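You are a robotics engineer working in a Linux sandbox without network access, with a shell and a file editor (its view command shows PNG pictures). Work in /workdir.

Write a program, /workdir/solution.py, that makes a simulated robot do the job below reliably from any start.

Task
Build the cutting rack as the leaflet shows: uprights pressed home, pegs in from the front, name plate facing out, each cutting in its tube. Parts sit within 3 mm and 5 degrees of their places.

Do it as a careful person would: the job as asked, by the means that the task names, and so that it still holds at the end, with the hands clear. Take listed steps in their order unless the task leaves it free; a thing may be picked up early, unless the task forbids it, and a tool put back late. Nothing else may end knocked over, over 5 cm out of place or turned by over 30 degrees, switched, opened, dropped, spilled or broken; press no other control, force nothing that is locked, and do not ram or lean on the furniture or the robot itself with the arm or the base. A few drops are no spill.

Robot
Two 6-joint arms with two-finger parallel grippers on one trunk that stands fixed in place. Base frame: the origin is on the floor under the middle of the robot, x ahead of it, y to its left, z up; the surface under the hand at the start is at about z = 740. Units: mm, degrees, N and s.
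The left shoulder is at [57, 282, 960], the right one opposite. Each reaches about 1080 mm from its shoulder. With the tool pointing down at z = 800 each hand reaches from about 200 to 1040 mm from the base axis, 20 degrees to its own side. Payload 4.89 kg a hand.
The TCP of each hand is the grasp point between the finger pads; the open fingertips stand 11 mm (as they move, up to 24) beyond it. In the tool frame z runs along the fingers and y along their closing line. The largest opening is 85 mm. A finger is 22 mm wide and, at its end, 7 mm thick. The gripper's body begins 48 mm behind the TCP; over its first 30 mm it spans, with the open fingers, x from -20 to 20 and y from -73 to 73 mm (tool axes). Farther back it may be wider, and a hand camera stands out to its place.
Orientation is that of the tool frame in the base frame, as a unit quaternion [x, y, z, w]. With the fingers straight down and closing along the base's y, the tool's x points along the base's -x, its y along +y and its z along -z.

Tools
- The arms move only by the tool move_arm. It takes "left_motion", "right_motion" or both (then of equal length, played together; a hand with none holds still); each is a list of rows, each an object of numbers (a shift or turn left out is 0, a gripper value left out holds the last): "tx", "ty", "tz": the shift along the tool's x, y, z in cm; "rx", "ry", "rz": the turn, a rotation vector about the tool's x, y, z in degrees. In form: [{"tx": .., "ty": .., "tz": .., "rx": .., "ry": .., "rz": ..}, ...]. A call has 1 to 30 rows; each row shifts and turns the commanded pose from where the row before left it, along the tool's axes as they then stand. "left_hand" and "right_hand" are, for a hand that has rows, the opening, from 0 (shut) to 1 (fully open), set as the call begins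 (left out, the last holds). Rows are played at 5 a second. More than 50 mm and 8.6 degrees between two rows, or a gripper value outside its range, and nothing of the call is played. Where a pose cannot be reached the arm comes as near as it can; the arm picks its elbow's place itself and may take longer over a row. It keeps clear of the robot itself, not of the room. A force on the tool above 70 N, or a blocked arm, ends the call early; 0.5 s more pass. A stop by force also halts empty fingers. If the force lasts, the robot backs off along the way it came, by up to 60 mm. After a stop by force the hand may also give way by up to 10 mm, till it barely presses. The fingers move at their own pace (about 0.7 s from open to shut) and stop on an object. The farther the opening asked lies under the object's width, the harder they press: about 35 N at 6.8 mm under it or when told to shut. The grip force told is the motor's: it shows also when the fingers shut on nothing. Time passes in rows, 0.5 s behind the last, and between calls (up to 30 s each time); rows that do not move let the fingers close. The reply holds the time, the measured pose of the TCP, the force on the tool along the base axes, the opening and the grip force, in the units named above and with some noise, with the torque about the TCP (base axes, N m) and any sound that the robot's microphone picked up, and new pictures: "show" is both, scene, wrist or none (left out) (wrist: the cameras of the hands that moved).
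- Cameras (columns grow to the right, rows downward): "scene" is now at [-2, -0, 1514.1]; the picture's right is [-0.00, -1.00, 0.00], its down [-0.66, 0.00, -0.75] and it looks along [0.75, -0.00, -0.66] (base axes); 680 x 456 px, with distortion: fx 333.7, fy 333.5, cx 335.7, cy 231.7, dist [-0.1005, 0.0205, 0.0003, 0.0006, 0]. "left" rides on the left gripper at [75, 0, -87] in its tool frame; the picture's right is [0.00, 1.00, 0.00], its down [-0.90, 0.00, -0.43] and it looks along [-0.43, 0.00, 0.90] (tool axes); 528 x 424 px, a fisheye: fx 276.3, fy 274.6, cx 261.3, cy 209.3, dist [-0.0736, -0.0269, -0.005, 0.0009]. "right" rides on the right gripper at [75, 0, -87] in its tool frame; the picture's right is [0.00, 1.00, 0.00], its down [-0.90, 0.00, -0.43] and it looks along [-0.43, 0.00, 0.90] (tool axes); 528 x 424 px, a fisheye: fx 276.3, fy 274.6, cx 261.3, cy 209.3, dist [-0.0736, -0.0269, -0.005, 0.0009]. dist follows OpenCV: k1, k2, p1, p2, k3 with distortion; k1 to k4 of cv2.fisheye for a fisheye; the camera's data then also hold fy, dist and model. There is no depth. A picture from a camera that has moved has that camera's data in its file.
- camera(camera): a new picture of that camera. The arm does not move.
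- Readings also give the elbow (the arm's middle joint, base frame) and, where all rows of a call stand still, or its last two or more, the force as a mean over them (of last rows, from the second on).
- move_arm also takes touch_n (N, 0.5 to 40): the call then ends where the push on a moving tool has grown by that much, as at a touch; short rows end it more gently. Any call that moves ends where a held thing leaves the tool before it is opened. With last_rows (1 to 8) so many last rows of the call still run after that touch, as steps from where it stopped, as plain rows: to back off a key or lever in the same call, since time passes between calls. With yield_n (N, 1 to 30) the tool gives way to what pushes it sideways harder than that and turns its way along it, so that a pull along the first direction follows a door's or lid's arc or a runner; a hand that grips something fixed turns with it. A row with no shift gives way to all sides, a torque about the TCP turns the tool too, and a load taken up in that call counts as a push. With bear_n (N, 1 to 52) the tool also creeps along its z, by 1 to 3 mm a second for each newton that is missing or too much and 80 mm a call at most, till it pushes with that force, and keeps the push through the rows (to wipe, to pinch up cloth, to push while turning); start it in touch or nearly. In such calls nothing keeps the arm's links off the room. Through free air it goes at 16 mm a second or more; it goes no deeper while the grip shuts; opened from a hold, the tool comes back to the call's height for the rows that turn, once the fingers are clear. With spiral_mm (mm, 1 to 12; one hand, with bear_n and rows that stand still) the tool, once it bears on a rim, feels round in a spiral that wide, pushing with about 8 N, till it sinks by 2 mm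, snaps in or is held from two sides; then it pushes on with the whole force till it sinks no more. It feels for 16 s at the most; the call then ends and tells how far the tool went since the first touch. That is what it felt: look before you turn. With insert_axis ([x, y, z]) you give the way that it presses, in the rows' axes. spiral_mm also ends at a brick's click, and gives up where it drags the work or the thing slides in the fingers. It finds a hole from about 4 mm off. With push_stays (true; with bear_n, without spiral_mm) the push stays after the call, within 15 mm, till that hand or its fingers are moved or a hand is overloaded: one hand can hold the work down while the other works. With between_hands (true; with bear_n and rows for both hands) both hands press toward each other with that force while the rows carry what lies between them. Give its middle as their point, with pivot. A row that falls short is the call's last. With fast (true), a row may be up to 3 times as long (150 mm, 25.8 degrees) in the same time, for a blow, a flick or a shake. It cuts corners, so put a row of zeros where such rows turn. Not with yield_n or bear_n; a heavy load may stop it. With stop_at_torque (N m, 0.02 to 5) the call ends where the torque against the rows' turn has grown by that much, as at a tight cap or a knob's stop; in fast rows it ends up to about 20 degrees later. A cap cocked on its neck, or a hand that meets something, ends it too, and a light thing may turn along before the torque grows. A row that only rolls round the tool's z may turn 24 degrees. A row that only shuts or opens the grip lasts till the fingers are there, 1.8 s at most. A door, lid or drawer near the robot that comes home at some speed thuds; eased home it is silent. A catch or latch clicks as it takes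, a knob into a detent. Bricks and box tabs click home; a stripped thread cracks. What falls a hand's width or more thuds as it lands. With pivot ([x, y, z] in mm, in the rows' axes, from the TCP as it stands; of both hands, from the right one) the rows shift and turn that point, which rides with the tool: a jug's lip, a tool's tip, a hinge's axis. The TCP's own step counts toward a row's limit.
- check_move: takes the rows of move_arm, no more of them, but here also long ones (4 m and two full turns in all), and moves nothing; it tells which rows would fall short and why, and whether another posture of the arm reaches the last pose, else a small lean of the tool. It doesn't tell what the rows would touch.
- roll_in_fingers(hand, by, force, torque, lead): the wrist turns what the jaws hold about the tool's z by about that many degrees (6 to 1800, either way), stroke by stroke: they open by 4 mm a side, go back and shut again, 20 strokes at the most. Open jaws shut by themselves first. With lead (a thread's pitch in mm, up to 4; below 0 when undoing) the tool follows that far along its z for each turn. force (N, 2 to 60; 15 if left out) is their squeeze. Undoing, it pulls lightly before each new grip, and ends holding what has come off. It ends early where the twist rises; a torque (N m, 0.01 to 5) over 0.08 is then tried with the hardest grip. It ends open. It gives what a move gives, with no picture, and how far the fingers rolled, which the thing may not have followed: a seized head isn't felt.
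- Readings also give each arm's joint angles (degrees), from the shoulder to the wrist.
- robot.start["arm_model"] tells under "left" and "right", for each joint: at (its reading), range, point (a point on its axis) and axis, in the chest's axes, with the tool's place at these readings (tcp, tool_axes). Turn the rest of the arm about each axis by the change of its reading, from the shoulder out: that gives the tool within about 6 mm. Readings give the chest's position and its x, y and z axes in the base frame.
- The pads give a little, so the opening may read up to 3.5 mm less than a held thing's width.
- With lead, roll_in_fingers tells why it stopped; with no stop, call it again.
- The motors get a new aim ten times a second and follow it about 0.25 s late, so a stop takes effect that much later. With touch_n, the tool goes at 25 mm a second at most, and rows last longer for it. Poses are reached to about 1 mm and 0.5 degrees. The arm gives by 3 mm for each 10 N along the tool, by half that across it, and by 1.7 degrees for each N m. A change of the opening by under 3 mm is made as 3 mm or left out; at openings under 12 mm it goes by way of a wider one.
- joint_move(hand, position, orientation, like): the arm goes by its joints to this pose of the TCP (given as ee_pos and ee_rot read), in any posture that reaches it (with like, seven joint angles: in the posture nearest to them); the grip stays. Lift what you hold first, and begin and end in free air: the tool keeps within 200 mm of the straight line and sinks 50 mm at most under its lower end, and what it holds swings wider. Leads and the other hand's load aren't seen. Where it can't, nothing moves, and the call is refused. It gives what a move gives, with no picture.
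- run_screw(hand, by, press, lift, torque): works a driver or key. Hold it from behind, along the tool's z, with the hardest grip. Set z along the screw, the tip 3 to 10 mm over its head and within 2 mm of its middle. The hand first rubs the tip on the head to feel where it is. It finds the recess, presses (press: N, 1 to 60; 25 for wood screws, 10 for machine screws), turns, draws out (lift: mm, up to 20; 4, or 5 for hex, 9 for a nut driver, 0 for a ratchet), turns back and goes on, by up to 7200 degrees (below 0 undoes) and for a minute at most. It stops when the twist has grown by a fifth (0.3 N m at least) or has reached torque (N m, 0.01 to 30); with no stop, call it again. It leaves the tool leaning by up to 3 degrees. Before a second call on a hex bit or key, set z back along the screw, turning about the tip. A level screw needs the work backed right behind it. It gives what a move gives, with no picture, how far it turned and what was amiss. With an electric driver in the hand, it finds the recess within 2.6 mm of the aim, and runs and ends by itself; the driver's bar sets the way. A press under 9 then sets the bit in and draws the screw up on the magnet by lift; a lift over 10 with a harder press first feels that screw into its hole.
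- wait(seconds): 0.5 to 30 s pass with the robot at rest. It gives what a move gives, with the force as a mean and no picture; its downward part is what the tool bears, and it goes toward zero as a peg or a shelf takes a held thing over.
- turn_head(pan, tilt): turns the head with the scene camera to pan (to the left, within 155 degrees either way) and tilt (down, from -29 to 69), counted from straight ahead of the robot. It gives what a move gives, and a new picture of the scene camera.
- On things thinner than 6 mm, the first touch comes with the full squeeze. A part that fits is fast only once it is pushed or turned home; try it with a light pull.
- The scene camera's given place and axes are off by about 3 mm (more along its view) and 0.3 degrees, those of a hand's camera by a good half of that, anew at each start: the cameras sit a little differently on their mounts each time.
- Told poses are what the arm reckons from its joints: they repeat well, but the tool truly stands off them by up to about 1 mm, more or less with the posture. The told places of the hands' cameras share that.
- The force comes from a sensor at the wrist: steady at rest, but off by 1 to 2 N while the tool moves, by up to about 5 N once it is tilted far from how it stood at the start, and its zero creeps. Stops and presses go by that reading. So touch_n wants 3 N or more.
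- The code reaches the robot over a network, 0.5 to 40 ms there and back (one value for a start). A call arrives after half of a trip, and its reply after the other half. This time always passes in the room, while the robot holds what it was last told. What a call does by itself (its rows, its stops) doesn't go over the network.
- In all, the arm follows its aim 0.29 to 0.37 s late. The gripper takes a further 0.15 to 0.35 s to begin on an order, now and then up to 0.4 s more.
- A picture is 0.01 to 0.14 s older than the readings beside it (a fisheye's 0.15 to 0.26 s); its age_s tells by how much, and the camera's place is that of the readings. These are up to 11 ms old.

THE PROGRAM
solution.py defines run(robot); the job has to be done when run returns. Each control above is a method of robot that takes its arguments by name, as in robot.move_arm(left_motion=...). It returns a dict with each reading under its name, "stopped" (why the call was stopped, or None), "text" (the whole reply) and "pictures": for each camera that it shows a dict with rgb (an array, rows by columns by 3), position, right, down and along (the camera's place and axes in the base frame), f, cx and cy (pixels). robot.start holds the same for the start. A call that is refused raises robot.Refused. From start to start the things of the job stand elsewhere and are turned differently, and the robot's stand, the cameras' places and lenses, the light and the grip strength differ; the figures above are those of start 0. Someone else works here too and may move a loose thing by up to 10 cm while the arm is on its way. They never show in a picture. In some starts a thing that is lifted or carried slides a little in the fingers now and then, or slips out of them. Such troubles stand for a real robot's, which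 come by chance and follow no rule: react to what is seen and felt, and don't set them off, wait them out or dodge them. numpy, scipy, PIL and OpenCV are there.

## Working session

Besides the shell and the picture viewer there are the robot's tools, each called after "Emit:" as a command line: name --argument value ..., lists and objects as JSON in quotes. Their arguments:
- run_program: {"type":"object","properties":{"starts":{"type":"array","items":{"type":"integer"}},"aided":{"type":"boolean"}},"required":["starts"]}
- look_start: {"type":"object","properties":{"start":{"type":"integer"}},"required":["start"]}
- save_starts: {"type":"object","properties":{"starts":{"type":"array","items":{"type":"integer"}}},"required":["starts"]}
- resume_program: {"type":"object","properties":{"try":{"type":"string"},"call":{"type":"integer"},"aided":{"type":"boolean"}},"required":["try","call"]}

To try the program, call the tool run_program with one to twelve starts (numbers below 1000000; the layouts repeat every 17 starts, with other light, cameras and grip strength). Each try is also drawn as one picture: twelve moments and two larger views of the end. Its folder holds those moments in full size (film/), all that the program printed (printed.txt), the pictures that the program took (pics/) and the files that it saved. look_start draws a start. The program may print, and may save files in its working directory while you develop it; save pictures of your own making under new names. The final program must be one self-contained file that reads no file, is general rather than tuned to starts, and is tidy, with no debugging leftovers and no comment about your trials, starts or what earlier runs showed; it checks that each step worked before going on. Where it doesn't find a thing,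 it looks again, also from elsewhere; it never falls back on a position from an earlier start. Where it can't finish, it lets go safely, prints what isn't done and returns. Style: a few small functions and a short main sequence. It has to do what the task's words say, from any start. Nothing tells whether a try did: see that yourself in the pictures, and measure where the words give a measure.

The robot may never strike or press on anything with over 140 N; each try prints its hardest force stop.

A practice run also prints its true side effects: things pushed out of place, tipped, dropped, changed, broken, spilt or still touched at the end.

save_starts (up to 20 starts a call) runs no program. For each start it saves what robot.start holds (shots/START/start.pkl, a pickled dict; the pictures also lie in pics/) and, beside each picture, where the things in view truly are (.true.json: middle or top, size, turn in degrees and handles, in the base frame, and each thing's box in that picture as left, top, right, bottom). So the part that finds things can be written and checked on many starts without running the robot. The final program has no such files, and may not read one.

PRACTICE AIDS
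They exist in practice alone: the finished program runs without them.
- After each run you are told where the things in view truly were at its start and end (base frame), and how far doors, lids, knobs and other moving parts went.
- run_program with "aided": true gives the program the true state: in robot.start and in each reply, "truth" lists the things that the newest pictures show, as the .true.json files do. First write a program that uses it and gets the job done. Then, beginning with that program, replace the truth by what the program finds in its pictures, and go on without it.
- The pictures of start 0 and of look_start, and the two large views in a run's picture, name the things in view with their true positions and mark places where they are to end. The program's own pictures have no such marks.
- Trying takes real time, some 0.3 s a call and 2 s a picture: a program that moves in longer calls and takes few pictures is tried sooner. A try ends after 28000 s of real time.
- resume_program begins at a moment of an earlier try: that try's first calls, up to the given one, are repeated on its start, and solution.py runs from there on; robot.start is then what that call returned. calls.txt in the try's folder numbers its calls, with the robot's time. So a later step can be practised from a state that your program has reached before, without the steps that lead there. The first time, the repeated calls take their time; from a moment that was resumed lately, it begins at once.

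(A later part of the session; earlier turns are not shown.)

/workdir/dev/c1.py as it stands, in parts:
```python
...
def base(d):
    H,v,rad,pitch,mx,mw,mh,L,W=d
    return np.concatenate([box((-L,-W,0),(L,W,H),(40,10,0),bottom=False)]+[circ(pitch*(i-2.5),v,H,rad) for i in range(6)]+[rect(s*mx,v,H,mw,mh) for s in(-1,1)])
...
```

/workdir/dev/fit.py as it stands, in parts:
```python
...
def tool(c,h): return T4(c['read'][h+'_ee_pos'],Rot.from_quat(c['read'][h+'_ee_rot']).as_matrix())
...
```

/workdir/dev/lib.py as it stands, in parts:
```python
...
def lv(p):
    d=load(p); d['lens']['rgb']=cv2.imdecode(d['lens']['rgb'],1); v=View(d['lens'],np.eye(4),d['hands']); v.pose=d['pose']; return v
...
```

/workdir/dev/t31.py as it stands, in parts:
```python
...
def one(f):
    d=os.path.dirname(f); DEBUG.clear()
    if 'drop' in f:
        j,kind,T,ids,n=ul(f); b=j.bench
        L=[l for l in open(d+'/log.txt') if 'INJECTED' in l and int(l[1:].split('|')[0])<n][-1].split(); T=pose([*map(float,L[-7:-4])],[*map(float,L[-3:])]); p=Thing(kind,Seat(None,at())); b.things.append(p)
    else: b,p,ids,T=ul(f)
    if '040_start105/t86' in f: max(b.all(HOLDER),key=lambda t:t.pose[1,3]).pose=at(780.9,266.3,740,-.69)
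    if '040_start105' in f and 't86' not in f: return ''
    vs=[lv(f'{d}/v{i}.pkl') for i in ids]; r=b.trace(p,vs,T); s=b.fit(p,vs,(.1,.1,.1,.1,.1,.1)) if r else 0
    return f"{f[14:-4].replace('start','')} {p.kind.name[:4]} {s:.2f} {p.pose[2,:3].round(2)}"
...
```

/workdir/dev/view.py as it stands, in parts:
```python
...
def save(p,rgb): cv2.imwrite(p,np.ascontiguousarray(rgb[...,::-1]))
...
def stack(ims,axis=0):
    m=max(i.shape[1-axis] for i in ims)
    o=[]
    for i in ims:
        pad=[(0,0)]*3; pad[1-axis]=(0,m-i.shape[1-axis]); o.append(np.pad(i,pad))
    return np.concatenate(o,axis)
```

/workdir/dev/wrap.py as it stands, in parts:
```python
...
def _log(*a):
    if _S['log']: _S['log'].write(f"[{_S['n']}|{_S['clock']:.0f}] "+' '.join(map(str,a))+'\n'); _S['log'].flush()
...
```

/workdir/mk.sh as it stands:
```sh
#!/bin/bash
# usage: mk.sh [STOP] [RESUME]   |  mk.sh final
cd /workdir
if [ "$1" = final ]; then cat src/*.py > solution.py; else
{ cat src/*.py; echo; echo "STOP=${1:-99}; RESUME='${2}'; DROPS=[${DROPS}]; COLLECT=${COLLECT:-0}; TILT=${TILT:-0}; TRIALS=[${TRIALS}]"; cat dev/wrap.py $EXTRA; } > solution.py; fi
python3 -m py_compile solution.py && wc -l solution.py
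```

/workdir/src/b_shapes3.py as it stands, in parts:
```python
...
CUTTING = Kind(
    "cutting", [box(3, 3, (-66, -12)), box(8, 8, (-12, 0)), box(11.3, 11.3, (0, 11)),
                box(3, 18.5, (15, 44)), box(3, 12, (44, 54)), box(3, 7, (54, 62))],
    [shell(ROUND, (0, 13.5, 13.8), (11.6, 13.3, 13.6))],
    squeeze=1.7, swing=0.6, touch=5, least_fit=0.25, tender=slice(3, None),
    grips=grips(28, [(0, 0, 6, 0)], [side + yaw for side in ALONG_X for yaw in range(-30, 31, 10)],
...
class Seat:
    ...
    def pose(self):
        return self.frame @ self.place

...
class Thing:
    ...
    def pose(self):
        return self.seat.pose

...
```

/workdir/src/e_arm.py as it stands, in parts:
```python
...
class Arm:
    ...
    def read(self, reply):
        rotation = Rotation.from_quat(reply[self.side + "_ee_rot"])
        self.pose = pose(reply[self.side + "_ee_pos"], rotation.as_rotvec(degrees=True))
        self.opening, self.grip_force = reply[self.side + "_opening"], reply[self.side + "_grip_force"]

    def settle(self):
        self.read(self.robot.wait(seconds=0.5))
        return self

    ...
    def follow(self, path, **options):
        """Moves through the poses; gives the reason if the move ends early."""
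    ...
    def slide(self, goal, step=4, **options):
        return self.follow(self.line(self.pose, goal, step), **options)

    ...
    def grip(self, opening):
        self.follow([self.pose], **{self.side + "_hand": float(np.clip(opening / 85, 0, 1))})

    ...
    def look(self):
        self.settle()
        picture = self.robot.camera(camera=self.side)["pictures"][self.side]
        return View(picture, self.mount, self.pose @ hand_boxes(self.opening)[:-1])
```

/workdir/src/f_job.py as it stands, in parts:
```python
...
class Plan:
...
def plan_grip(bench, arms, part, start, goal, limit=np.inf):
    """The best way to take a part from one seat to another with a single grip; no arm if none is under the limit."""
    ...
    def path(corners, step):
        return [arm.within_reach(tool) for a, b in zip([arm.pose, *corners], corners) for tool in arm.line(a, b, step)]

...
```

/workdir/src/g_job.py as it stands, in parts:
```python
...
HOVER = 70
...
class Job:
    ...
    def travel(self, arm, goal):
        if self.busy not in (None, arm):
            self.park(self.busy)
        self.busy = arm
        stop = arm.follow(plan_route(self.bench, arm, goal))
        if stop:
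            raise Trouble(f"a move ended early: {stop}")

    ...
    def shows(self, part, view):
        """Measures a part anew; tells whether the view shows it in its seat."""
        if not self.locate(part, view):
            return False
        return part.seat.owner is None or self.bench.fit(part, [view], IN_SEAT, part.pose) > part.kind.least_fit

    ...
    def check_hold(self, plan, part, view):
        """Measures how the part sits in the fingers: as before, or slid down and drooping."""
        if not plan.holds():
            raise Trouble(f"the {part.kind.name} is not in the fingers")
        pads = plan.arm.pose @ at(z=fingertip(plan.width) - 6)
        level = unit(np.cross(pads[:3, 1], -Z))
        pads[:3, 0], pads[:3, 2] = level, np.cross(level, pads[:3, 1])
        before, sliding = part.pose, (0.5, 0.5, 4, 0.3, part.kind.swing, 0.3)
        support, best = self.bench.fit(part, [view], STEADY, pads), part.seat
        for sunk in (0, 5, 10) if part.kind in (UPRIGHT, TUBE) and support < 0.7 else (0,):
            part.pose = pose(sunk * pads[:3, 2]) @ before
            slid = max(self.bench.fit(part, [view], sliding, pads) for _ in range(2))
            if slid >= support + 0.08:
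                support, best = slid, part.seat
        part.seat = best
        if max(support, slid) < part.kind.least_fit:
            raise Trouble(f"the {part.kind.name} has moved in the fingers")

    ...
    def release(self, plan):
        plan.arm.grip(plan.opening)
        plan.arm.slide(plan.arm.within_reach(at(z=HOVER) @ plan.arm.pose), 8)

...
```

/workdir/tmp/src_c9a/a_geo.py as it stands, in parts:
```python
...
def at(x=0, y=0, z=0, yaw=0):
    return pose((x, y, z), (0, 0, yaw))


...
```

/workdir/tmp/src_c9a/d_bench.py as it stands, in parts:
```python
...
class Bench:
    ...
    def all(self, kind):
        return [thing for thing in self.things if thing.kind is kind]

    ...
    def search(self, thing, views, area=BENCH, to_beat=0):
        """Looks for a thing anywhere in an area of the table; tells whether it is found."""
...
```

```bash
cd /workdir && cat dev/lib.py dev/sf.py; cat ev.sh ev2.sh; ls runs | wc -l; df -h /workdir | tail -1
```

```text
import sys,glob,pickle,os
sys.path.insert(0,'/workdir/dev')
import view as V
from view import load,save,big,stack
SRC=''.join(open(f).read() for f in sorted(glob.glob(os.environ.get('SRCD','/workdir/src')+'/*.py')))
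exec(compile(SRC,'src','exec'))
np.set_printoptions(precision=2,suppress=True,linewidth=170)
def toolpose(c,h):
    T=np.eye(4); T[:3,:3]=Rotation.from_quat(c['read'][h+'_ee_rot']).as_matrix(); T[:3,3]=c['read'][h+'_ee_pos']; return T
def overlay(view,edges,k=3,im=None,col=(0,255,255)):
    if im is None: im=cv2.resize(view.lens['rgb'],None,fx=k,fy=k,interpolation=cv2.INTER_CUBIC)
    for p in view.project(edges[:,0]): cv2.circle(im,tuple(np.round((p+.5)*k-.5).astype(int)),1,col,-1)
    return im
def crop(im,view,P,k,w,h=None,flip=True):
    h=h or w; u,v=(view.project(np.array(P,float))*k).astype(int); im=np.pad(im,((1500,1500),(1500,1500),(0,0)))[v+1500-h:v+1500+h,u+1500-w:u+1500+w]
    return im[::-1,::-1] if flip else im
def fitdims(model,n,x0,sig,rs=(4,3,2,1.5,1.5)):
    """model(p,i)->view,edges(world),boxes; generic dimension fit"""
    x0=np.array(x0,float); sig=np.array(sig,float); x=np.zeros(len(x0))
    for reach in rs:
        A=[];m=[];s=[]
        for i in range(n):
            v,E,B=model(x0+x*sig,i); idx=np.concatenate([E,np.arange(len(E))[:,None,None]*np.ones((1,1,3))],1)
            sight=unit(v.eye-E[:,0]); f=np.einsum("nij,nj->ni",E[:,2:],sight); sm=(E[:,2]*E[:,3]).sum(1)>.9
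            k=np.where(sm,f.prod(1)<0,f.max(1)>.15)&v.shows(E[:,0],grown(B,-1.5))
            if k.sum()==0: continue
            px=v.project(E[k,0]); al=unit(v.project(E[k,0]+.1*E[k,1])-px); ac=al[:,::-1]*(-1,1)
            off=np.linspace(-reach-1.5,reach+1.5,61); mi,st=nearest_edges(off,contrast_across(v,px,al,ac,off,.6),reach)
            J=[]
            for d in np.eye(len(x))*1e-4:
                v2,E2,_=model(x0+(x+d)*sig,i)
                if len(E2)!=len(E): v2,E2,_=model(x0+(x-d)*sig,i); sg=-1
                else: sg=1
                J.append(sg*((v2.project(E2[k,0])-px)*ac).sum(1)*1e4)
            A.append(np.transpose(J)); m.append(mi); s.append(st)
        A=np.concatenate(A);m=np.concatenate(m);s=np.concatenate(s)
        for _ in range(6):
            w=s**2/(1+(m/(reach/3.5))**2)**2*3
            st=np.linalg.solve(A.T*w@A+np.eye(len(x)),A.T@(w*m)-x); x+=st; m=m-A@st
    print('support',np.mean((abs(m)<.8)&(s>.3)).round(2),len(m))
    return x0+x*sig
def lv(p):
    d=load(p); d['lens']['rgb']=cv2.imdecode(d['lens']['rgb'],1); v=View(d['lens'],np.eye(4),d['hands']); v.pose=d['pose']; return v
KINDS={k.name:k for k in list(globals().values()) if isinstance(k,Kind)}
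KINDS['rest']=REST
class Un(pickle.Unpickler):
    def persistent_load(s,i): return KINDS[i[1]] if i[0]=='kind' else globals()[i[1]] if i[0]=='class' else None
def ul(p): return Un(open(p,'rb')).load()
def top(v,area,k=1.0,z=740):
    x,y=np.meshgrid(np.arange(area[1][0],area[0][0],-1/k),np.arange(area[1][1],area[0][1],-1/k),indexing='ij')
    return v.sample(v.project(np.dstack([x,y,0*x+z]))).clip(0,255).astype(np.uint8)
DEBUG=[]
# show fits: sf.py run idx... ; crop around thing, raw | overlay
from lib import *
run=glob.glob(f'/workdir/runs/{sys.argv[1]}*')[0]; rows=[]; k=float(os.environ.get('K',3)); w=int(os.environ.get('W',260))
for i in sys.argv[2:]:
    b,t,ids,spread,frame=ul(f'{run}/f{i}.pkl'); v=lv(f'{run}/v{ids[0]}.pkl')
    t2=KINDS[t.kind.name]; sup=b.fit(t,[v],spread,frame)
    E=np.concatenate([x.edges for x in b.family(t)]); E=visible_edges(v,E,grown(b.boxes(),-1.5)); print(i,t.kind.name,len(E),round(float(sup),2))
    raw=cv2.resize(v.lens['rgb'],None,fx=k,fy=k,interpolation=cv2.INTER_CUBIC); P=E[:,0].mean(0) if len(E) else t.pose[:3,3]
    rows.append(stack([crop(raw,v,P,k,w),crop(overlay(v,E,k,raw.copy()),v,P,k,w)],int(os.environ.get('AX',0))))
save('/workdir/tmp/a.png',stack(rows,1-int(os.environ.get('AX',0))))
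#!/bin/bash
# events of a run
for f in /workdir/runs/$1*/log.txt; do echo "## $(basename $(dirname $f)) steps $(grep -c '=== STEP' $f) $(tail -1 $f)"; grep 'TROUBLE\|RECOVER\|SPIRAL\|!! [a-z]\|thud\|Error' $f | grep -v 'it sank and' | cut -c1-${2:-140}; done
#!/bin/bash
# condensed story from step $2 on
for f in /workdir/runs/$1*/log.txt; do echo "## $(basename $(dirname $f)) $(tail -1 $f)"; sed -n "/=== STEP ${2:-0} /,\$p" $f | grep 'TROUBLE\|RECOVERED\|TRACE\|PICK\|PLACE\|INJECTED\|Error\|search' | sed -e 's/|[0-9]*\]//' -e 's/ o [0-9]* at \[[^]]*\]//' -e 's/ yaw -*[0-9]* spare.*//' -e 's/  */ /g' | grep -v 'RECOVERED None' | cut -c1-${3:-110}; done
148
/dev/vda        252G  7.4G   74G  10% /
```

```bash
cd /workdir/dev && cat > t40.py <<'E'
from lib import *
import re
ims=[]
for f in sorted(glob.glob('/workdir/runs/053*/log.txt')):
    d=os.path.dirname(f); ids=sorted(int(os.path.basename(p)[1:-4]) for p in glob.glob(d+'/v*.pkl'))
    for l in open(f):
        if 'TROUBLE' in l and 'not in the fingers' in l:
            n=int(l[1:].split('|')[0]); i=max(k for k in ids if k<=n); v=lv(f'{d}/v{i}.pkl')
            im=cv2.resize(v.lens['rgb'][110:330,150:370],None,fx=1.8,fy=1.8,interpolation=cv2.INTER_CUBIC)[::-1,::-1].copy()
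            cv2.putText(im,f'{d[18:]} {i}',(5,15),0,.5,(255,255,0),1); ims.append(im)
print(len(ims))
save('/workdir/tmp/a.png',stack([stack(ims[:4],1),stack(ims[4:8],1)],0))
E
python3 t40.py
```

```text
8
```

View /workdir/tmp/a.png

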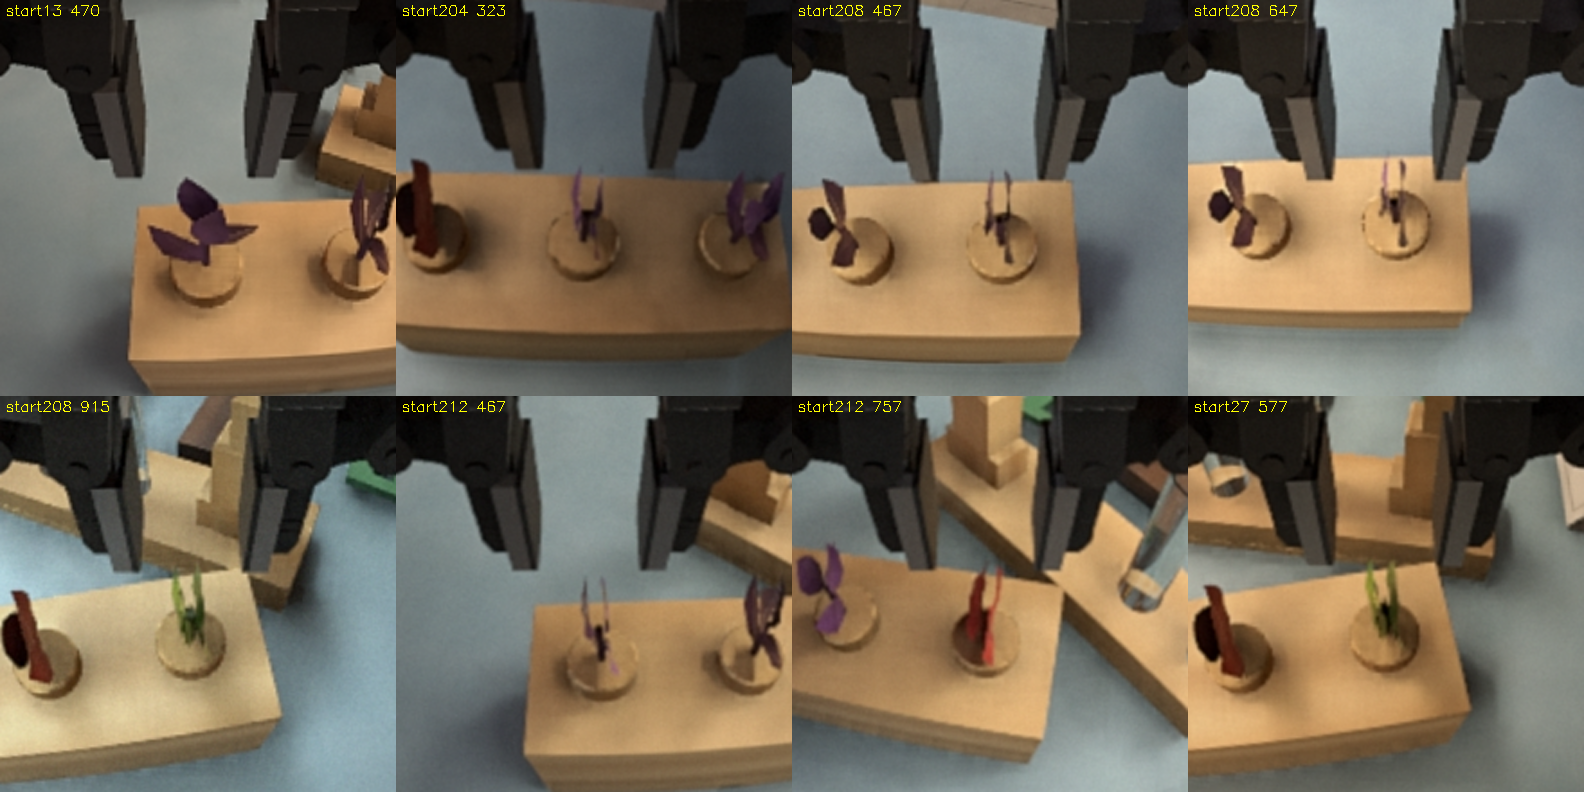

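```bash
cd /workdir && cat > dev/cl2.py <<'E'
import glob,re,sys,collections,numpy as np
D=collections.defaultdict(list)
for f in sorted(glob.glob('/workdir/runs/053*/log.txt')):
    L=open(f).read().split('\n')
    for i,l in enumerate(L):
        if '] PICK cutting' in l:
            z=float(re.search(r' at \[ *([-\d.]+) +([-\d.]+) +([-\d.]+)',l)[3])
            nxt=next((k for k in range(i+1,len(L)) if '] PICK' in L[k]),len(L))
            bad=any('TROUBLE' in m and 'fingers' in m for m in L[i:nxt])
            D[round(z-.4)].append(bad)
for k in sorted(D): print(k,len(D[k]),sum(D[k]))
A=collections.defaultdict(list)
for f in sorted(glob.glob('/workdir/runs/*/log.txt')):
    cut=False
    for l in open(f):
        if '] PICK' in l: cut='cutting' in l
        m=re.search(r'grip (2[0-7]\.\d) -> ([\d.]+) ([\d.]+)',l)
        if m and (cut or float(m[1])>22): A[float(m[1])].append((float(m[2]),float(m[3])))
for k in sorted(A):
    a=np.array(A[k]); print(k,len(a),'open',np.percentile(a[:,0],(0,10,50,90,100)).round(1),'F',np.percentile(a[:,1],(0,10,50,90,100)).round(1))
E
python3 dev/cl2.py; cat dev/exp5.py
```

```text
25 7 0
26 32 2
27 116 9
24.0 8 open [32. 32. 32. 32. 32.] F [28.2 32.  34.5 38.9 39.3]
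24.2 1 open [24.9 24.9 24.9 24.9 24.9] F [0.5 0.5 0.5 0.5 0.5]
24.5 1 open [20.8 20.8 20.8 20.8 20.8] F [20.1 20.1 20.1 20.1 20.1]
24.9 2 open [25.2 25.2 25.2 25.2 25.2] F [0.  0.  0.2 0.4 0.5]
25.6 21 open [24.3 24.4 26.  26.3 26.4] F [0.  0.1 0.9 2.1 3. ]
25.7 51 open [24.3 24.3 25.8 26.2 26.4] F [0.2 0.3 0.8 1.7 2.6]
25.8 51 open [24.3 24.7 26.1 26.4 27. ] F [0.  0.3 0.7 1.4 2.3]
25.9 51 open [24.7 25.8 26.1 26.4 27. ] F [0.1 0.3 0.8 1.2 2.8]
26.0 72 open [25.2 25.8 26.2 27.  27. ] F [0.  0.1 0.6 1.2 2.2]
26.1 72 open [25.8 25.8 26.4 27.  27. ] F [0.1 0.3 0.6 1.1 1.4]
26.2 72 open [25.8 25.8 26.2 27.  27. ] F [0.  0.2 0.6 1.1 1.5]
26.3 514 open [25.8 26.1 26.5 27.  27.4] F [0.  0.2 0.6 1.1 1.7]
26.4 1 open [26.4 26.4 26.4 26.4 26.4] F [0.7 0.7 0.7 0.7 0.7]
26.5 36 open [26.2 26.2 26.7 27.4 27.4] F [0.  0.1 0.5 1.  1.2]
26.6 1 open [27.2 27.2 27.2 27.2 27.2] F [0.6 0.6 0.6 0.6 0.6]
26.7 36 open [26.4 26.7 27.3 27.4 27.4] F [0.  0.  0.3 0.8 1.2]
26.8 1 open [27.2 27.2 27.2 27.2 27.2] F [0.6 0.6 0.6 0.6 0.6]
26.9 1 open [27.2 27.2 27.2 27.2 27.2] F [0.9 0.9 0.9 0.9 0.9]
27.0 30 open [26.7 26.7 26.8 27.3 27.3] F [0.  0.  0.1 0.2 0.2]
27.2 2 open [27.2 27.2 27.2 27.2 27.2] F [0.3 0.3 0.5 0.7 0.7]
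27.4 1 open [27.6 27.6 27.6 27.6 27.6] F [0.1 0.1 0.1 0.1 0.1]
27.6 2 open [28. 28. 28. 28. 28.] F [0.1 0.1 0.1 0.1 0.1]

def _b(j):
    rng=np.random.default_rng(1)
    for part in j.bench.all(CUTTING):
        plan=plan_grip(j.bench,j.arms,part,part.seat,part.seat); arm=plan.arm
        if not arm: continue
        j.travel(arm,at(z=HOVER)@part.pose@plan.tool); arm.grip(42); j.shows(part,arm.look())
        arm.slide(part.pose@plan.tool,touch_n=6); j.shows(part,arm.look()); out=[]; last=None
        for ask in [26.7]*2+[26.5]*2+[26.3]*8+[26.2]*4+[26.1]*4+[26.0]*4+[25.9]*3+[25.8]*3+[25.7]*3:
            arm.slide(pose(rng.normal(size=3)*(.3,.3,.6))@part.pose@plan.tool)
            r=arm.follow([arm.pose],**{arm.side+'_hand':ask/85}); o=arm.opening
            out.append((f'[{ask}]' if ask!=last else '')+f'{round((o-26)*10)}'+('*' if arm.grip_force>1.7 else '')+('!' if r else '')); last=ask
            gone=r and max(arm.settle().grip_force for _ in range(4))<.25
            arm.grip(42)
            if gone: out.append('DENT'); break
        _log('X',arm.side[0],'tilt %.0f'%np.degrees(np.arccos(-(part.pose@plan.tool)[2,2])),*out)
        j.release(plan)
Job.build=_b
```

```bash
cd /workdir && cat > dev/exp7.py <<'E'

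def _b(j):
    rng=np.random.default_rng(int(abs(j.base.pose[0,3])*100))
    for part in j.bench.all(CUTTING):
        plan=plan_grip(j.bench,j.arms,part,part.seat,part.seat); arm=plan.arm
        if not arm: continue
        j.travel(arm,at(z=HOVER)@part.pose@plan.tool); arm.grip(42); j.shows(part,arm.look())
        arm.slide(part.pose@plan.tool,touch_n=6); j.shows(part,arm.look())
        trials=list(product((26.4,26.3,26.2,26.1),(25.4,27.4),(35,42)))
        for k in rng.permutation(len(trials)):
            ask,z,op=trials[k]
            arm.grip(op)
            home=at(z=z-plan.tool[2,3])@part.pose@plan.tool
            arm.slide(pose(rng.normal(size=3)*(.2,.2,.2))@home)
            off=(inv(home)@arm.pose)[:3,3]
            r=arm.follow([arm.pose],**{arm.side+'_hand':ask/85}); o=arm.opening
            F=[arm.grip_force]+[arm.settle().grip_force for _ in range(3)]
            p=arm.pose
            arm.follow([at(z=h)@p for h in (3,6,9,12,15,15,50,50,15,15,50,50,15,15)])
            G=[arm.grip_force]+[arm.settle().grip_force for _ in range(4)]
            arm.slide(p,3,touch_n=4)
            _log('X',arm.side[0],ask,z,op,o,r and '!',np.round(off,1).tolist(),F,G,'HELD' if max(G)>.25 else 'LOST')
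        j.release(plan)
Job.build=_b
E
EXTRA=dev/exp7.py ./mk.sh
```

```text
1545 solution.py
```

Emit:
run_program --starts '[13,204,208,212,23,27]'

```text
start 13: the program ran to its end; ended at 1664 s after 1255 calls; force stops 0; side effects: none; picture: runs/054_start13/film.png
truly, at the start (base frame, mm): rack base middle [835.0, 8.0, 756.0], turned -93.0 degrees; locking peg middle [725.0, 343.0, 749.0], turned -103.0 degrees; locking peg middle [739.0, 433.0, 749.0], turned -83.0 degrees; dark rail middle [734.0, 11.0, 756.0], turned -88.0 degrees; green rail middle [978.0, -16.0, 756.0], turned -88.0 degrees; rooting tube middle [730.0, 265.0, 808.0], turned -90.0 degrees; pothos cutting middle [880.0, -361.0, 812.0], turned -105.0 degrees; rooting tube middle [785.0, 265.0, 808.0], turned -90.0 degrees; inch plant cutting middle [975.0, 417.0, 812.0], turned -66.0 degrees; rooting tube middle [840.0, 265.0, 808.0], turned -90.0 degrees; coleus cutting middle [865.0, 369.0, 812.0], turned -66.0 degrees; rooting tube middle [728.0, -271.0, 808.0], turned -89.0 degrees; pothos cutting middle [996.0, -392.0, 812.0], turned -105.0 degrees; rooting tube middle [783.0, -270.0, 808.0], turned -89.0 degrees; inch plant cutting middle [920.0, 393.0, 812.0], turned -66.0 degrees; rooting tube middle [837.0, -268.0, 808.0], turned -89.0 degrees
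truly, at the end (base frame, mm): rack base middle [835.0, 8.0, 756.0], turned -93.0 degrees; locking peg middle [725.0, 343.0, 749.0], turned -103.0 degrees; locking peg middle [739.0, 433.0, 749.0], turned -83.0 degrees; dark rail middle [734.0, 11.0, 756.0], turned -88.0 degrees; green rail middle [978.0, -16.0, 756.0], turned -88.0 degrees; rooting tube middle [730.0, 265.0, 808.0], turned -90.0 degrees; pothos cutting middle [879.0, -362.0, 812.0], turned -104.0 degrees; rooting tube middle [785.0, 265.0, 808.0], turned -90.0 degrees; inch plant cutting middle [975.0, 417.0, 812.0], turned -70.0 degrees; rooting tube middle [840.0, 265.0, 808.0], turned -90.0 degrees; coleus cutting middle [865.0, 369.0, 812.0], turned -69.0 degrees; rooting tube middle [728.0, -271.0, 808.0], turned -89.0 degrees; pothos cutting middle [996.0, -392.0, 812.0], turned -103.0 degrees; rooting tube middle [783.0, -270.0, 808.0], turned -89.0 degrees; inch plant cutting middle [920.0, 393.0, 812.0], turned -67.0 degrees; rooting tube middle [837.0, -268.0, 808.0], turned -89.0 degrees
The rack is built.

start 204: the program ran to its end; ended at 1444 s after 1055 calls; force stops 0; side effects: none; picture: runs/054_start204/film.png
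truly, at the start (base frame, mm): rack base middle [846.0, 56.0, 756.0], turned -93.0 degrees; locking peg middle [785.0, 388.0, 749.0], turned -107.0 degrees; locking peg middle [818.0, 463.0, 749.0], turned -63.0 degrees; dark rail middle [720.0, 54.0, 756.0], turned -93.0 degrees; green rail middle [988.0, 46.0, 756.0], turned -90.0 degrees; rooting tube middle [751.0, 315.0, 808.0], turned -90.0 degrees; pothos cutting middle [818.0, -329.0, 812.0], turned -107.0 degrees; rooting tube middle [806.0, 316.0, 808.0], turned -90.0 degrees; inch plant cutting middle [1016.0, 459.0, 812.0], turned -85.0 degrees; rooting tube middle [861.0, 316.0, 808.0], turned -90.0 degrees; coleus cutting middle [896.0, 447.0, 812.0], turned -85.0 degrees; rooting tube middle [745.0, -208.0, 808.0], turned -94.0 degrees; pothos cutting middle [933.0, -363.0, 812.0], turned -107.0 degrees; rooting tube middle [800.0, -212.0, 808.0], turned -94.0 degrees; inch plant cutting middle [956.0, 453.0, 812.0], turned -85.0 degrees; rooting tube middle [854.0, -215.0, 808.0], turned -94.0 degrees
truly, at the end (base frame, mm): rack base middle [846.0, 56.0, 756.0], turned -93.0 degrees; locking peg middle [785.0, 388.0, 749.0], turned -107.0 degrees; locking peg middle [818.0, 463.0, 749.0], turned -63.0 degrees; dark rail middle [720.0, 54.0, 756.0], turned -93.0 degrees; green rail middle [988.0, 46.0, 756.0], turned -90.0 degrees; rooting tube middle [751.0, 315.0, 808.0], turned -90.0 degrees; pothos cutting middle [818.0, -329.0, 812.0], turned -107.0 degrees; rooting tube middle [806.0, 316.0, 808.0], turned -90.0 degrees; inch plant cutting middle [1016.0, 459.0, 812.0], turned -85.0 degrees; rooting tube middle [861.0, 316.0, 808.0], turned -90.0 degrees; coleus cutting middle [896.0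, 447.0, 812.0], turned -66.0 degrees; rooting tube middle [745.0, -208.0, 808.0], turned -94.0 degrees; pothos cutting middle [933.0, -363.0, 812.0], turned -106.0 degrees; rooting tube middle [800.0, -212.0, 808.0], turned -94.0 degrees; inch plant cutting middle [956.0, 452.0, 812.0], turned -84.0 degrees; rooting tube middle [854.0, -215.0, 808.0], turned -94.0 degrees
The rack is built.

start 208: the program ran to its end; ended at 1705 s after 1255 calls; force stops 0; side effects: none; picture: runs/054_start208/film.png
truly, at the start (base frame, mm): rack base middle [779.0, 85.0, 756.0], turned -90.0 degrees; locking peg middle [617.0, 441.0, 749.0], turned -91.0 degrees; locking peg middle [606.0, 504.0, 749.0], turned -37.0 degrees; dark rail middle [655.0, 90.0, 756.0], turned -91.0 degrees; green rail middle [882.0, 107.0, 756.0], turned -90.0 degrees; rooting tube middle [629.0, 357.0, 808.0], turned -88.0 degrees; pothos cutting middle [715.0, -334.0, 812.0], turned -58.0 degrees; rooting tube middle [684.0, 359.0, 808.0], turned -88.0 degrees; inch plant cutting middle [832.0, 533.0, 812.0], turned -71.0 degrees; rooting tube middle [739.0, 361.0, 808.0], turned -88.0 degrees; coleus cutting middle [719.0, 493.0, 812.0], turned -71.0 degrees; rooting tube middle [620.0, -164.0, 808.0], turned -91.0 degrees; pothos cutting middle [816.0, -270.0, 812.0], turned -58.0 degrees; rooting tube middle [675.0, -166.0, 808.0], turned -91.0 degrees; inch plant cutting middle [776.0, 513.0, 812.0], turned -71.0 degrees; rooting tube middle [730.0, -167.0, 808.0], turned -91.0 degrees
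truly, at the end (base frame, mm): rack base middle [779.0, 85.0, 756.0], turned -90.0 degrees; locking peg middle [617.0, 441.0, 749.0], turned -91.0 degrees; locking peg middle [606.0, 504.0, 749.0], turned -37.0 degrees; dark rail middle [655.0, 90.0, 756.0], turned -91.0 degrees; green rail middle [882.0, 107.0, 756.0], turned -90.0 degrees; rooting tube middle [629.0, 357.0, 808.0], turned -88.0 degrees; pothos cutting middle [715.0, -335.0, 812.0], turned -57.0 degrees; rooting tube middle [684.0, 359.0, 808.0], turned -88.0 degrees; inch plant cutting middle [832.0, 534.0, 812.0], turned -69.0 degrees; rooting tube middle [739.0, 361.0, 808.0], turned -88.0 degrees; coleus cutting middle [720.0, 492.0, 812.0], turned -63.0 degrees; rooting tube middle [620.0, -164.0, 808.0], turned -91.0 degrees; pothos cutting middle [816.0, -270.0, 812.0], turned -56.0 degrees; rooting tube middle [675.0, -166.0, 808.0], turned -91.0 degrees; inch plant cutting middle [776.0, 513.0, 812.0], turned -72.0 degrees; rooting tube middle [730.0, -167.0, 808.0], turned -91.0 degrees
The rack is built.

start 212: the program ran to its end; ended at 1706 s after 1255 calls; force stops 0; side effects: none; picture: runs/054_start212/film.png
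truly, at the start (base frame, mm): rack base middle [866.0, -14.0, 756.0], turned -92.0 degrees; locking peg middle [698.0, 347.0, 749.0], turned -110.0 degrees; locking peg middle [732.0, 450.0, 749.0], turned -112.0 degrees; dark rail middle [715.0, 2.0, 756.0], turned -87.0 degrees; green rail middle [972.0, -9.0, 756.0], turned -85.0 degrees; rooting tube middle [760.0, 267.0, 808.0], turned -93.0 degrees; pothos cutting middle [879.0, -355.0, 812.0], turned -101.0 degrees; rooting tube middle [815.0, 264.0, 808.0], turned -93.0 degrees; inch plant cutting middle [941.0, 431.0, 812.0], turned -55.0 degrees; rooting tube middle [870.0, 261.0, 808.0], turned -93.0 degrees; coleus cutting middle [843.0, 363.0, 812.0], turned -55.0 degrees; rooting tube middle [730.0, -265.0, 808.0], turned -90.0 degrees; pothos cutting middle [997.0, -378.0, 812.0], turned -101.0 degrees; rooting tube middle [785.0, -265.0, 808.0], turned -90.0 degrees; inch plant cutting middle [892.0, 397.0, 812.0], turned -55.0 degrees; rooting tube middle [840.0, -265.0, 808.0], turned -90.0 degrees
truly, at the end (base frame, mm): rack base middle [866.0, -14.0, 756.0], turned -92.0 degrees; locking peg middle [698.0, 347.0, 749.0], turned -110.0 degrees; locking peg middle [732.0, 450.0, 749.0], turned -112.0 degrees; dark rail middle [715.0, 2.0, 756.0], turned -87.0 degrees; green rail middle [972.0, -9.0, 756.0], turned -85.0 degrees; rooting tube middle [760.0, 267.0, 808.0], turned -93.0 degrees; pothos cutting middle [879.0, -354.0, 812.0], turned -100.0 degrees; rooting tube middle [815.0, 264.0, 808.0], turned -93.0 degrees; inch plant cutting middle [941.0, 430.0, 812.0], turned -56.0 degrees; rooting tube middle [870.0, 261.0, 808.0], turned -93.0 degrees; coleus cutting middle [842.0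, 362.0, 812.0], turned -55.0 degrees; rooting tube middle [730.0, -265.0, 808.0], turned -90.0 degrees; pothos cutting middle [997.0, -378.0, 812.0], turned -100.0 degrees; rooting tube middle [785.0, -265.0, 808.0], turned -90.0 degrees; inch plant cutting middle [891.0, 396.0, 812.0], turned -55.0 degrees; rooting tube middle [840.0, -265.0, 808.0], turned -90.0 degrees
The rack is built.

start 23: the program ran to its end; ended at 1720 s after 1256 calls; force stops 0; side effects: none; picture: runs/054_start23/film.png
truly, at the start (base frame, mm): rack base middle [875.0, 95.0, 756.0], turned -91.0 degrees; locking peg middle [697.0, 421.0, 749.0], turned -114.0 degrees; locking peg middle [745.0, 538.0, 749.0], turned -99.0 degrees; dark rail middle [739.0, 101.0, 756.0], turned -100.0 degrees; green rail middle [991.0, 91.0, 756.0], turned -89.0 degrees; rooting tube middle [798.0, 380.0, 808.0], turned -93.0 degrees; pothos cutting middle [794.0, -255.0, 812.0], turned -103.0 degrees; rooting tube middle [853.0, 377.0, 808.0], turned -93.0 degrees; inch plant cutting middle [984.0, 476.0, 812.0], turned -111.0 degrees; rooting tube middle [908.0, 374.0, 808.0], turned -93.0 degrees; coleus cutting middle [872.0, 519.0, 812.0], turned -111.0 degrees; rooting tube middle [730.0, -165.0, 808.0], turned -90.0 degrees; pothos cutting middle [911.0, -281.0, 812.0], turned -103.0 degrees; rooting tube middle [785.0, -165.0, 808.0], turned -90.0 degrees; inch plant cutting middle [928.0, 497.0, 812.0], turned -111.0 degrees; rooting tube middle [840.0, -165.0, 808.0], turned -90.0 degrees
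truly, at the end (base frame, mm): rack base middle [875.0, 95.0, 756.0], turned -91.0 degrees; locking peg middle [697.0, 421.0, 749.0], turned -114.0 degrees; locking peg middle [745.0, 538.0, 749.0], turned -99.0 degrees; dark rail middle [739.0, 101.0, 756.0], turned -100.0 degrees; green rail middle [991.0, 91.0, 756.0], turned -89.0 degrees; rooting tube middle [798.0, 380.0, 808.0], turned -93.0 degrees; pothos cutting middle [795.0, -255.0, 812.0], turned -106.0 degrees; rooting tube middle [853.0, 377.0, 808.0], turned -93.0 degrees; inch plant cutting middle [984.0, 476.0, 812.0], turned -112.0 degrees; rooting tube middle [908.0, 374.0, 808.0], turned -93.0 degrees; coleus cutting middle [872.0, 520.0, 812.0], turned -112.0 degrees; rooting tube middle [730.0, -165.0, 808.0], turned -90.0 degrees; pothos cutting middle [911.0, -282.0, 812.0], turned -101.0 degrees; rooting tube middle [785.0, -165.0, 808.0], turned -90.0 degrees; inch plant cutting middle [928.0, 497.0, 812.0], turned -111.0 degrees; rooting tube middle [840.0, -165.0, 808.0], turned -90.0 degrees
The rack is built.

start 27: the program ran to its end; ended at 1468 s after 1055 calls; force stops 0; side effects: none; picture: runs/054_start27/film.png
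truly, at the start (base frame, mm): rack base middle [854.0, 4.0, 756.0], turned -98.0 degrees; locking peg middle [810.0, 408.0, 749.0], turned -101.0 degrees; locking peg middle [707.0, 336.0, 749.0], turned -55.0 degrees; dark rail middle [720.0, 6.0, 756.0], turned -92.0 degrees; green rail middle [979.0, 16.0, 756.0], turned -89.0 degrees; rooting tube middle [730.0, 265.0, 808.0], turned -90.0 degrees; pothos cutting middle [822.0, -411.0, 812.0], turned -77.0 degrees; rooting tube middle [785.0, 265.0, 808.0], turned -90.0 degrees; inch plant cutting middle [1031.0, 381.0, 812.0], turned -79.0 degrees; rooting tube middle [840.0, 265.0, 808.0], turned -90.0 degrees; coleus cutting middle [913.0, 359.0, 812.0], turned -79.0 degrees; rooting tube middle [777.0, -255.0, 808.0], turned -96.0 degrees; pothos cutting middle [939.0, -385.0, 812.0], turned -77.0 degrees; rooting tube middle [832.0, -260.0, 808.0], turned -96.0 degrees; inch plant cutting middle [972.0, 370.0, 812.0], turned -79.0 degrees; rooting tube middle [886.0, -266.0, 808.0], turned -96.0 degrees
truly, at the end (base frame, mm): rack base middle [854.0, 4.0, 756.0], turned -98.0 degrees; locking peg middle [810.0, 408.0, 749.0], turned -101.0 degrees; locking peg middle [707.0, 336.0, 749.0], turned -55.0 degrees; dark rail middle [720.0, 6.0, 756.0], turned -92.0 degrees; green rail middle [979.0, 16.0, 756.0], turned -89.0 degrees; rooting tube middle [730.0, 265.0, 808.0], turned -90.0 degrees; pothos cutting middle [822.0, -412.0, 812.0], turned -76.0 degrees; rooting tube middle [785.0, 265.0, 808.0], turned -90.0 degrees; inch plant cutting middle [1032.0, 381.0, 812.0], turned -79.0 degrees; rooting tube middle [840.0, 265.0, 808.0], turned -90.0 degrees; coleus cutting middle [913.0, 358.0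, 812.0], turned -78.0 degrees; rooting tube middle [777.0, -255.0, 808.0], turned -96.0 degrees; pothos cutting middle [940.0, -385.0, 812.0], turned -81.0 degrees; rooting tube middle [832.0, -260.0, 808.0], turned -96.0 degrees; inch plant cutting middle [973.0, 370.0, 812.0], turned -78.0 degrees; rooting tube middle [886.0, -266.0, 808.0], turned -96.0 degrees
The rack is built.
```

```bash
cd /workdir && cat > dev/cl3.py <<'E'
import glob,re,sys,collections,numpy as np
R=[]
for f in sorted(glob.glob(f'/workdir/runs/{sys.argv[1]}*/log.txt')):
    for l in open(f):
        if '] X ' in l:
            p=l.split('] X ')[1].split(); ls=[eval(x) for x in re.findall(r'\[[^\]]*\]',l.split('] X ')[1])]
            R.append(dict(s=f[23:-8]+p[0],ask=float(p[1]),z=float(p[2]),op=float(p[3]),o=float(p[4]),st=p[5]=='!',off=ls[0],F=np.mean(ls[1]),G=np.mean(ls[2]),lost=p[-1]=='LOST',Fs=ls[1]))
print(len(R))
for key in (('ask',),('z',),('op',),('ask','z'),('s',),('s','op')):
    D=collections.defaultdict(list)
    for r in R: D[tuple(r[k] for k in key)].append(r)
    print(key)
    for k in sorted(D): print('  ',k,len(D[k]),'lost',sum(r['lost'] for r in D[k]),'stop',sum(r['st'] for r in D[k]),'F %.2f'%np.mean([r['F'] for r in D[k]]),'o-ask %.2f'%np.mean([r['o']-r['ask'] for r in D[k]]))
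for r in R:
    if r['lost']: print(r['s'],r['ask'],r['z'],r['op'],r['o'],r['off'],r['Fs'])
print(np.percentile([r['F'] for r in R if not r['lost']],(0,1,5,10,25,50)))
E
python3 dev/cl3.py 054 | head -100
```

```text
544
('ask',)
   (26.1,) 136 lost 4 stop 2 F 0.70 o-ask 0.30
   (26.2,) 136 lost 9 stop 1 F 0.70 o-ask 0.29
   (26.3,) 136 lost 4 stop 0 F 0.64 o-ask 0.33
   (26.4,) 136 lost 3 stop 0 F 0.63 o-ask 0.37
('z',)
   (25.4,) 272 lost 10 stop 3 F 0.73 o-ask 0.33
   (27.4,) 272 lost 10 stop 0 F 0.60 o-ask 0.31
('op',)
   (35.0,) 272 lost 8 stop 1 F 0.67 o-ask 0.30
   (42.0,) 272 lost 12 stop 2 F 0.66 o-ask 0.34
('ask', 'z')
   (26.1, 25.4) 68 lost 2 stop 2 F 0.79 o-ask 0.26
   (26.1, 27.4) 68 lost 2 stop 0 F 0.62 o-ask 0.33
   (26.2, 25.4) 68 lost 6 stop 1 F 0.77 o-ask 0.31
   (26.2, 27.4) 68 lost 3 stop 0 F 0.62 o-ask 0.26
   (26.3, 25.4) 68 lost 1 stop 0 F 0.68 o-ask 0.33
   (26.3, 27.4) 68 lost 3 stop 0 F 0.59 o-ask 0.32
   (26.4, 25.4) 68 lost 1 stop 0 F 0.67 o-ask 0.42
   (26.4, 27.4) 68 lost 2 stop 0 F 0.58 o-ask 0.33
('s',)
   ('13l',) 48 lost 2 stop 2 F 0.72 o-ask 0.31
   ('13r',) 48 lost 2 stop 0 F 0.75 o-ask 0.40
   ('204l',) 32 lost 1 stop 0 F 0.61 o-ask 0.31
   ('204r',) 48 lost 1 stop 0 F 0.63 o-ask 0.31
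   ('208l',) 48 lost 0 stop 0 F 0.61 o-ask 0.45
   ('208r',) 48 lost 0 stop 0 F 0.68 o-ask 0.30
   ('212l',) 48 lost 0 stop 0 F 0.60 o-ask 0.27
   ('212r',) 48 lost 3 stop 0 F 0.69 o-ask 0.30
   ('23l',) 48 lost 0 stop 0 F 0.77 o-ask 0.25
   ('23r',) 48 lost 1 stop 0 F 0.60 o-ask 0.27
   ('27l',) 32 lost 10 stop 1 F 0.65 o-ask 0.44
   ('27r',) 48 lost 0 stop 0 F 0.65 o-ask 0.27
('s', 'op')
   ('13l', 35.0) 24 lost 1 stop 1 F 0.78 o-ask 0.24
   ('13l', 42.0) 24 lost 1 stop 1 F 0.67 o-ask 0.38
   ('13r', 35.0) 24 lost 0 stop 0 F 0.70 o-ask 0.43
   ('13r', 42.0) 24 lost 2 stop 0 F 0.81 o-ask 0.37
   ('204l', 35.0) 16 lost 0 stop 0 F 0.59 o-ask 0.37
   ('204l', 42.0) 16 lost 1 stop 0 F 0.63 o-ask 0.25
   ('204r', 35.0) 24 lost 1 stop 0 F 0.59 o-ask 0.42
   ('204r', 42.0) 24 lost 0 stop 0 F 0.66 o-ask 0.20
   ('208l', 35.0) 24 lost 0 stop 0 F 0.61 o-ask 0.40
   ('208l', 42.0) 24 lost 0 stop 0 F 0.61 o-ask 0.49
   ('208r', 35.0) 24 lost 0 stop 0 F 0.78 o-ask 0.08
   ('208r', 42.0) 24 lost 0 stop 0 F 0.58 o-ask 0.52
   ('212l', 35.0) 24 lost 0 stop 0 F 0.57 o-ask 0.24
   ('212l', 42.0) 24 lost 0 stop 0 F 0.63 o-ask 0.31
   ('212r', 35.0) 24 lost 1 stop 0 F 0.73 o-ask 0.29
   ('212r', 42.0) 24 lost 2 stop 0 F 0.65 o-ask 0.31
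   ('23l', 35.0) 24 lost 0 stop 0 F 0.77 o-ask 0.32
   ('23l', 42.0) 24 lost 0 stop 0 F 0.77 o-ask 0.18
   ('23r', 35.0) 24 lost 1 stop 0 F 0.58 o-ask 0.25
   ('23r', 42.0) 24 lost 0 stop 0 F 0.62 o-ask 0.28
   ('27l', 35.0) 16 lost 4 stop 0 F 0.64 o-ask 0.45
   ('27l', 42.0) 16 lost 6 stop 1 F 0.66 o-ask 0.42
   ('27r', 35.0) 24 lost 0 stop 0 F 0.70 o-ask 0.23
   ('27r', 42.0) 24 lost 0 stop 0 F 0.60 o-ask 0.32
13l 26.2 25.4 42.0 26.2 [0.1, -0.2, 0.4] [0.1, 0.0, 0.0, 0.0]
13l 26.2 25.4 35.0 26.2 [-0.8, -0.0, -0.1] [0.0, 0.1, 0.1, 0.1]
13r 26.1 27.4 42.0 27.0 [-0.4, 1.2, 0.1] [1.1, 0.7, 0.6, 1.1]
13r 26.2 25.4 42.0 27.0 [0.7, -0.8, -0.3] [1.7, 1.9, 1.5, 2.4]
204r 26.4 27.4 35.0 26.8 [-0.1, 0.1, -0.1] [0.1, 0.0, 0.1, 0.1]
204l 26.2 25.4 42.0 24.8 [-0.5, 0.3, 0.3] [1.8, 2.4, 1.8, 1.6]
212r 26.2 27.4 35.0 26.7 [0.4, 0.3, 0.9] [0.8, 0.6, 0.8, 0.2]
212r 26.4 27.4 42.0 26.7 [0.9, -0.1, 0.1] [0.0, 0.0, 0.1, 0.0]
212r 26.2 27.4 42.0 26.7 [0.2, -1.2, -0.7] [0.6, 0.1, 0.4, 0.8]
23r 26.3 27.4 35.0 26.8 [-0.1, 0.6, 0.3] [0.4, 0.3, 0.7, 1.1]
27l 26.1 25.4 42.0 26.4 [-0.1, 0.1, -0.4] [0.2, 0.0, 0.0, 0.0]
27l 26.3 25.4 42.0 26.4 [-0.3, -0.5, -0.5] [0.1, 0.0, 0.0, 0.0]
27l 26.3 27.4 35.0 26.4 [0.0, 0.1, 0.3] [0.1, 0.0, 0.1, 0.1]
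27l 26.2 27.4 35.0 26.4 [0.6, 0.6, 0.4] [0.0, 0.1, 0.0, 0.0]
27l 26.2 25.4 42.0 26.8 [-0.1, 0.1, -0.2] [0.1, 0.1, 0.1, 0.0]
27l 26.2 25.4 35.0 26.8 [1.0, -0.3, -0.3] [0.1, 0.0, 0.1, 0.0]
27l 26.3 27.4 42.0 26.4 [-0.2, -0.5, -0.2] [0.0, 0.0, 0.0, 0.1]
27l 26.1 25.4 35.0 26.4 [0.5, -0.1, 0.1] [0.0, 0.0, 0.0, 0.1]
27l 26.4 25.4 42.0 26.4 [-0.1, 0.2, -0.0] [0.1, 0.1, 0.0, 0.0]
27l 26.1 27.4 42.0 26.8 [0.6, -0.4, -0.8] [0.0, 0.1, 0.0, 0.2]
[0.05   0.1865 0.35   0.425  0.5    0.625 ]
```

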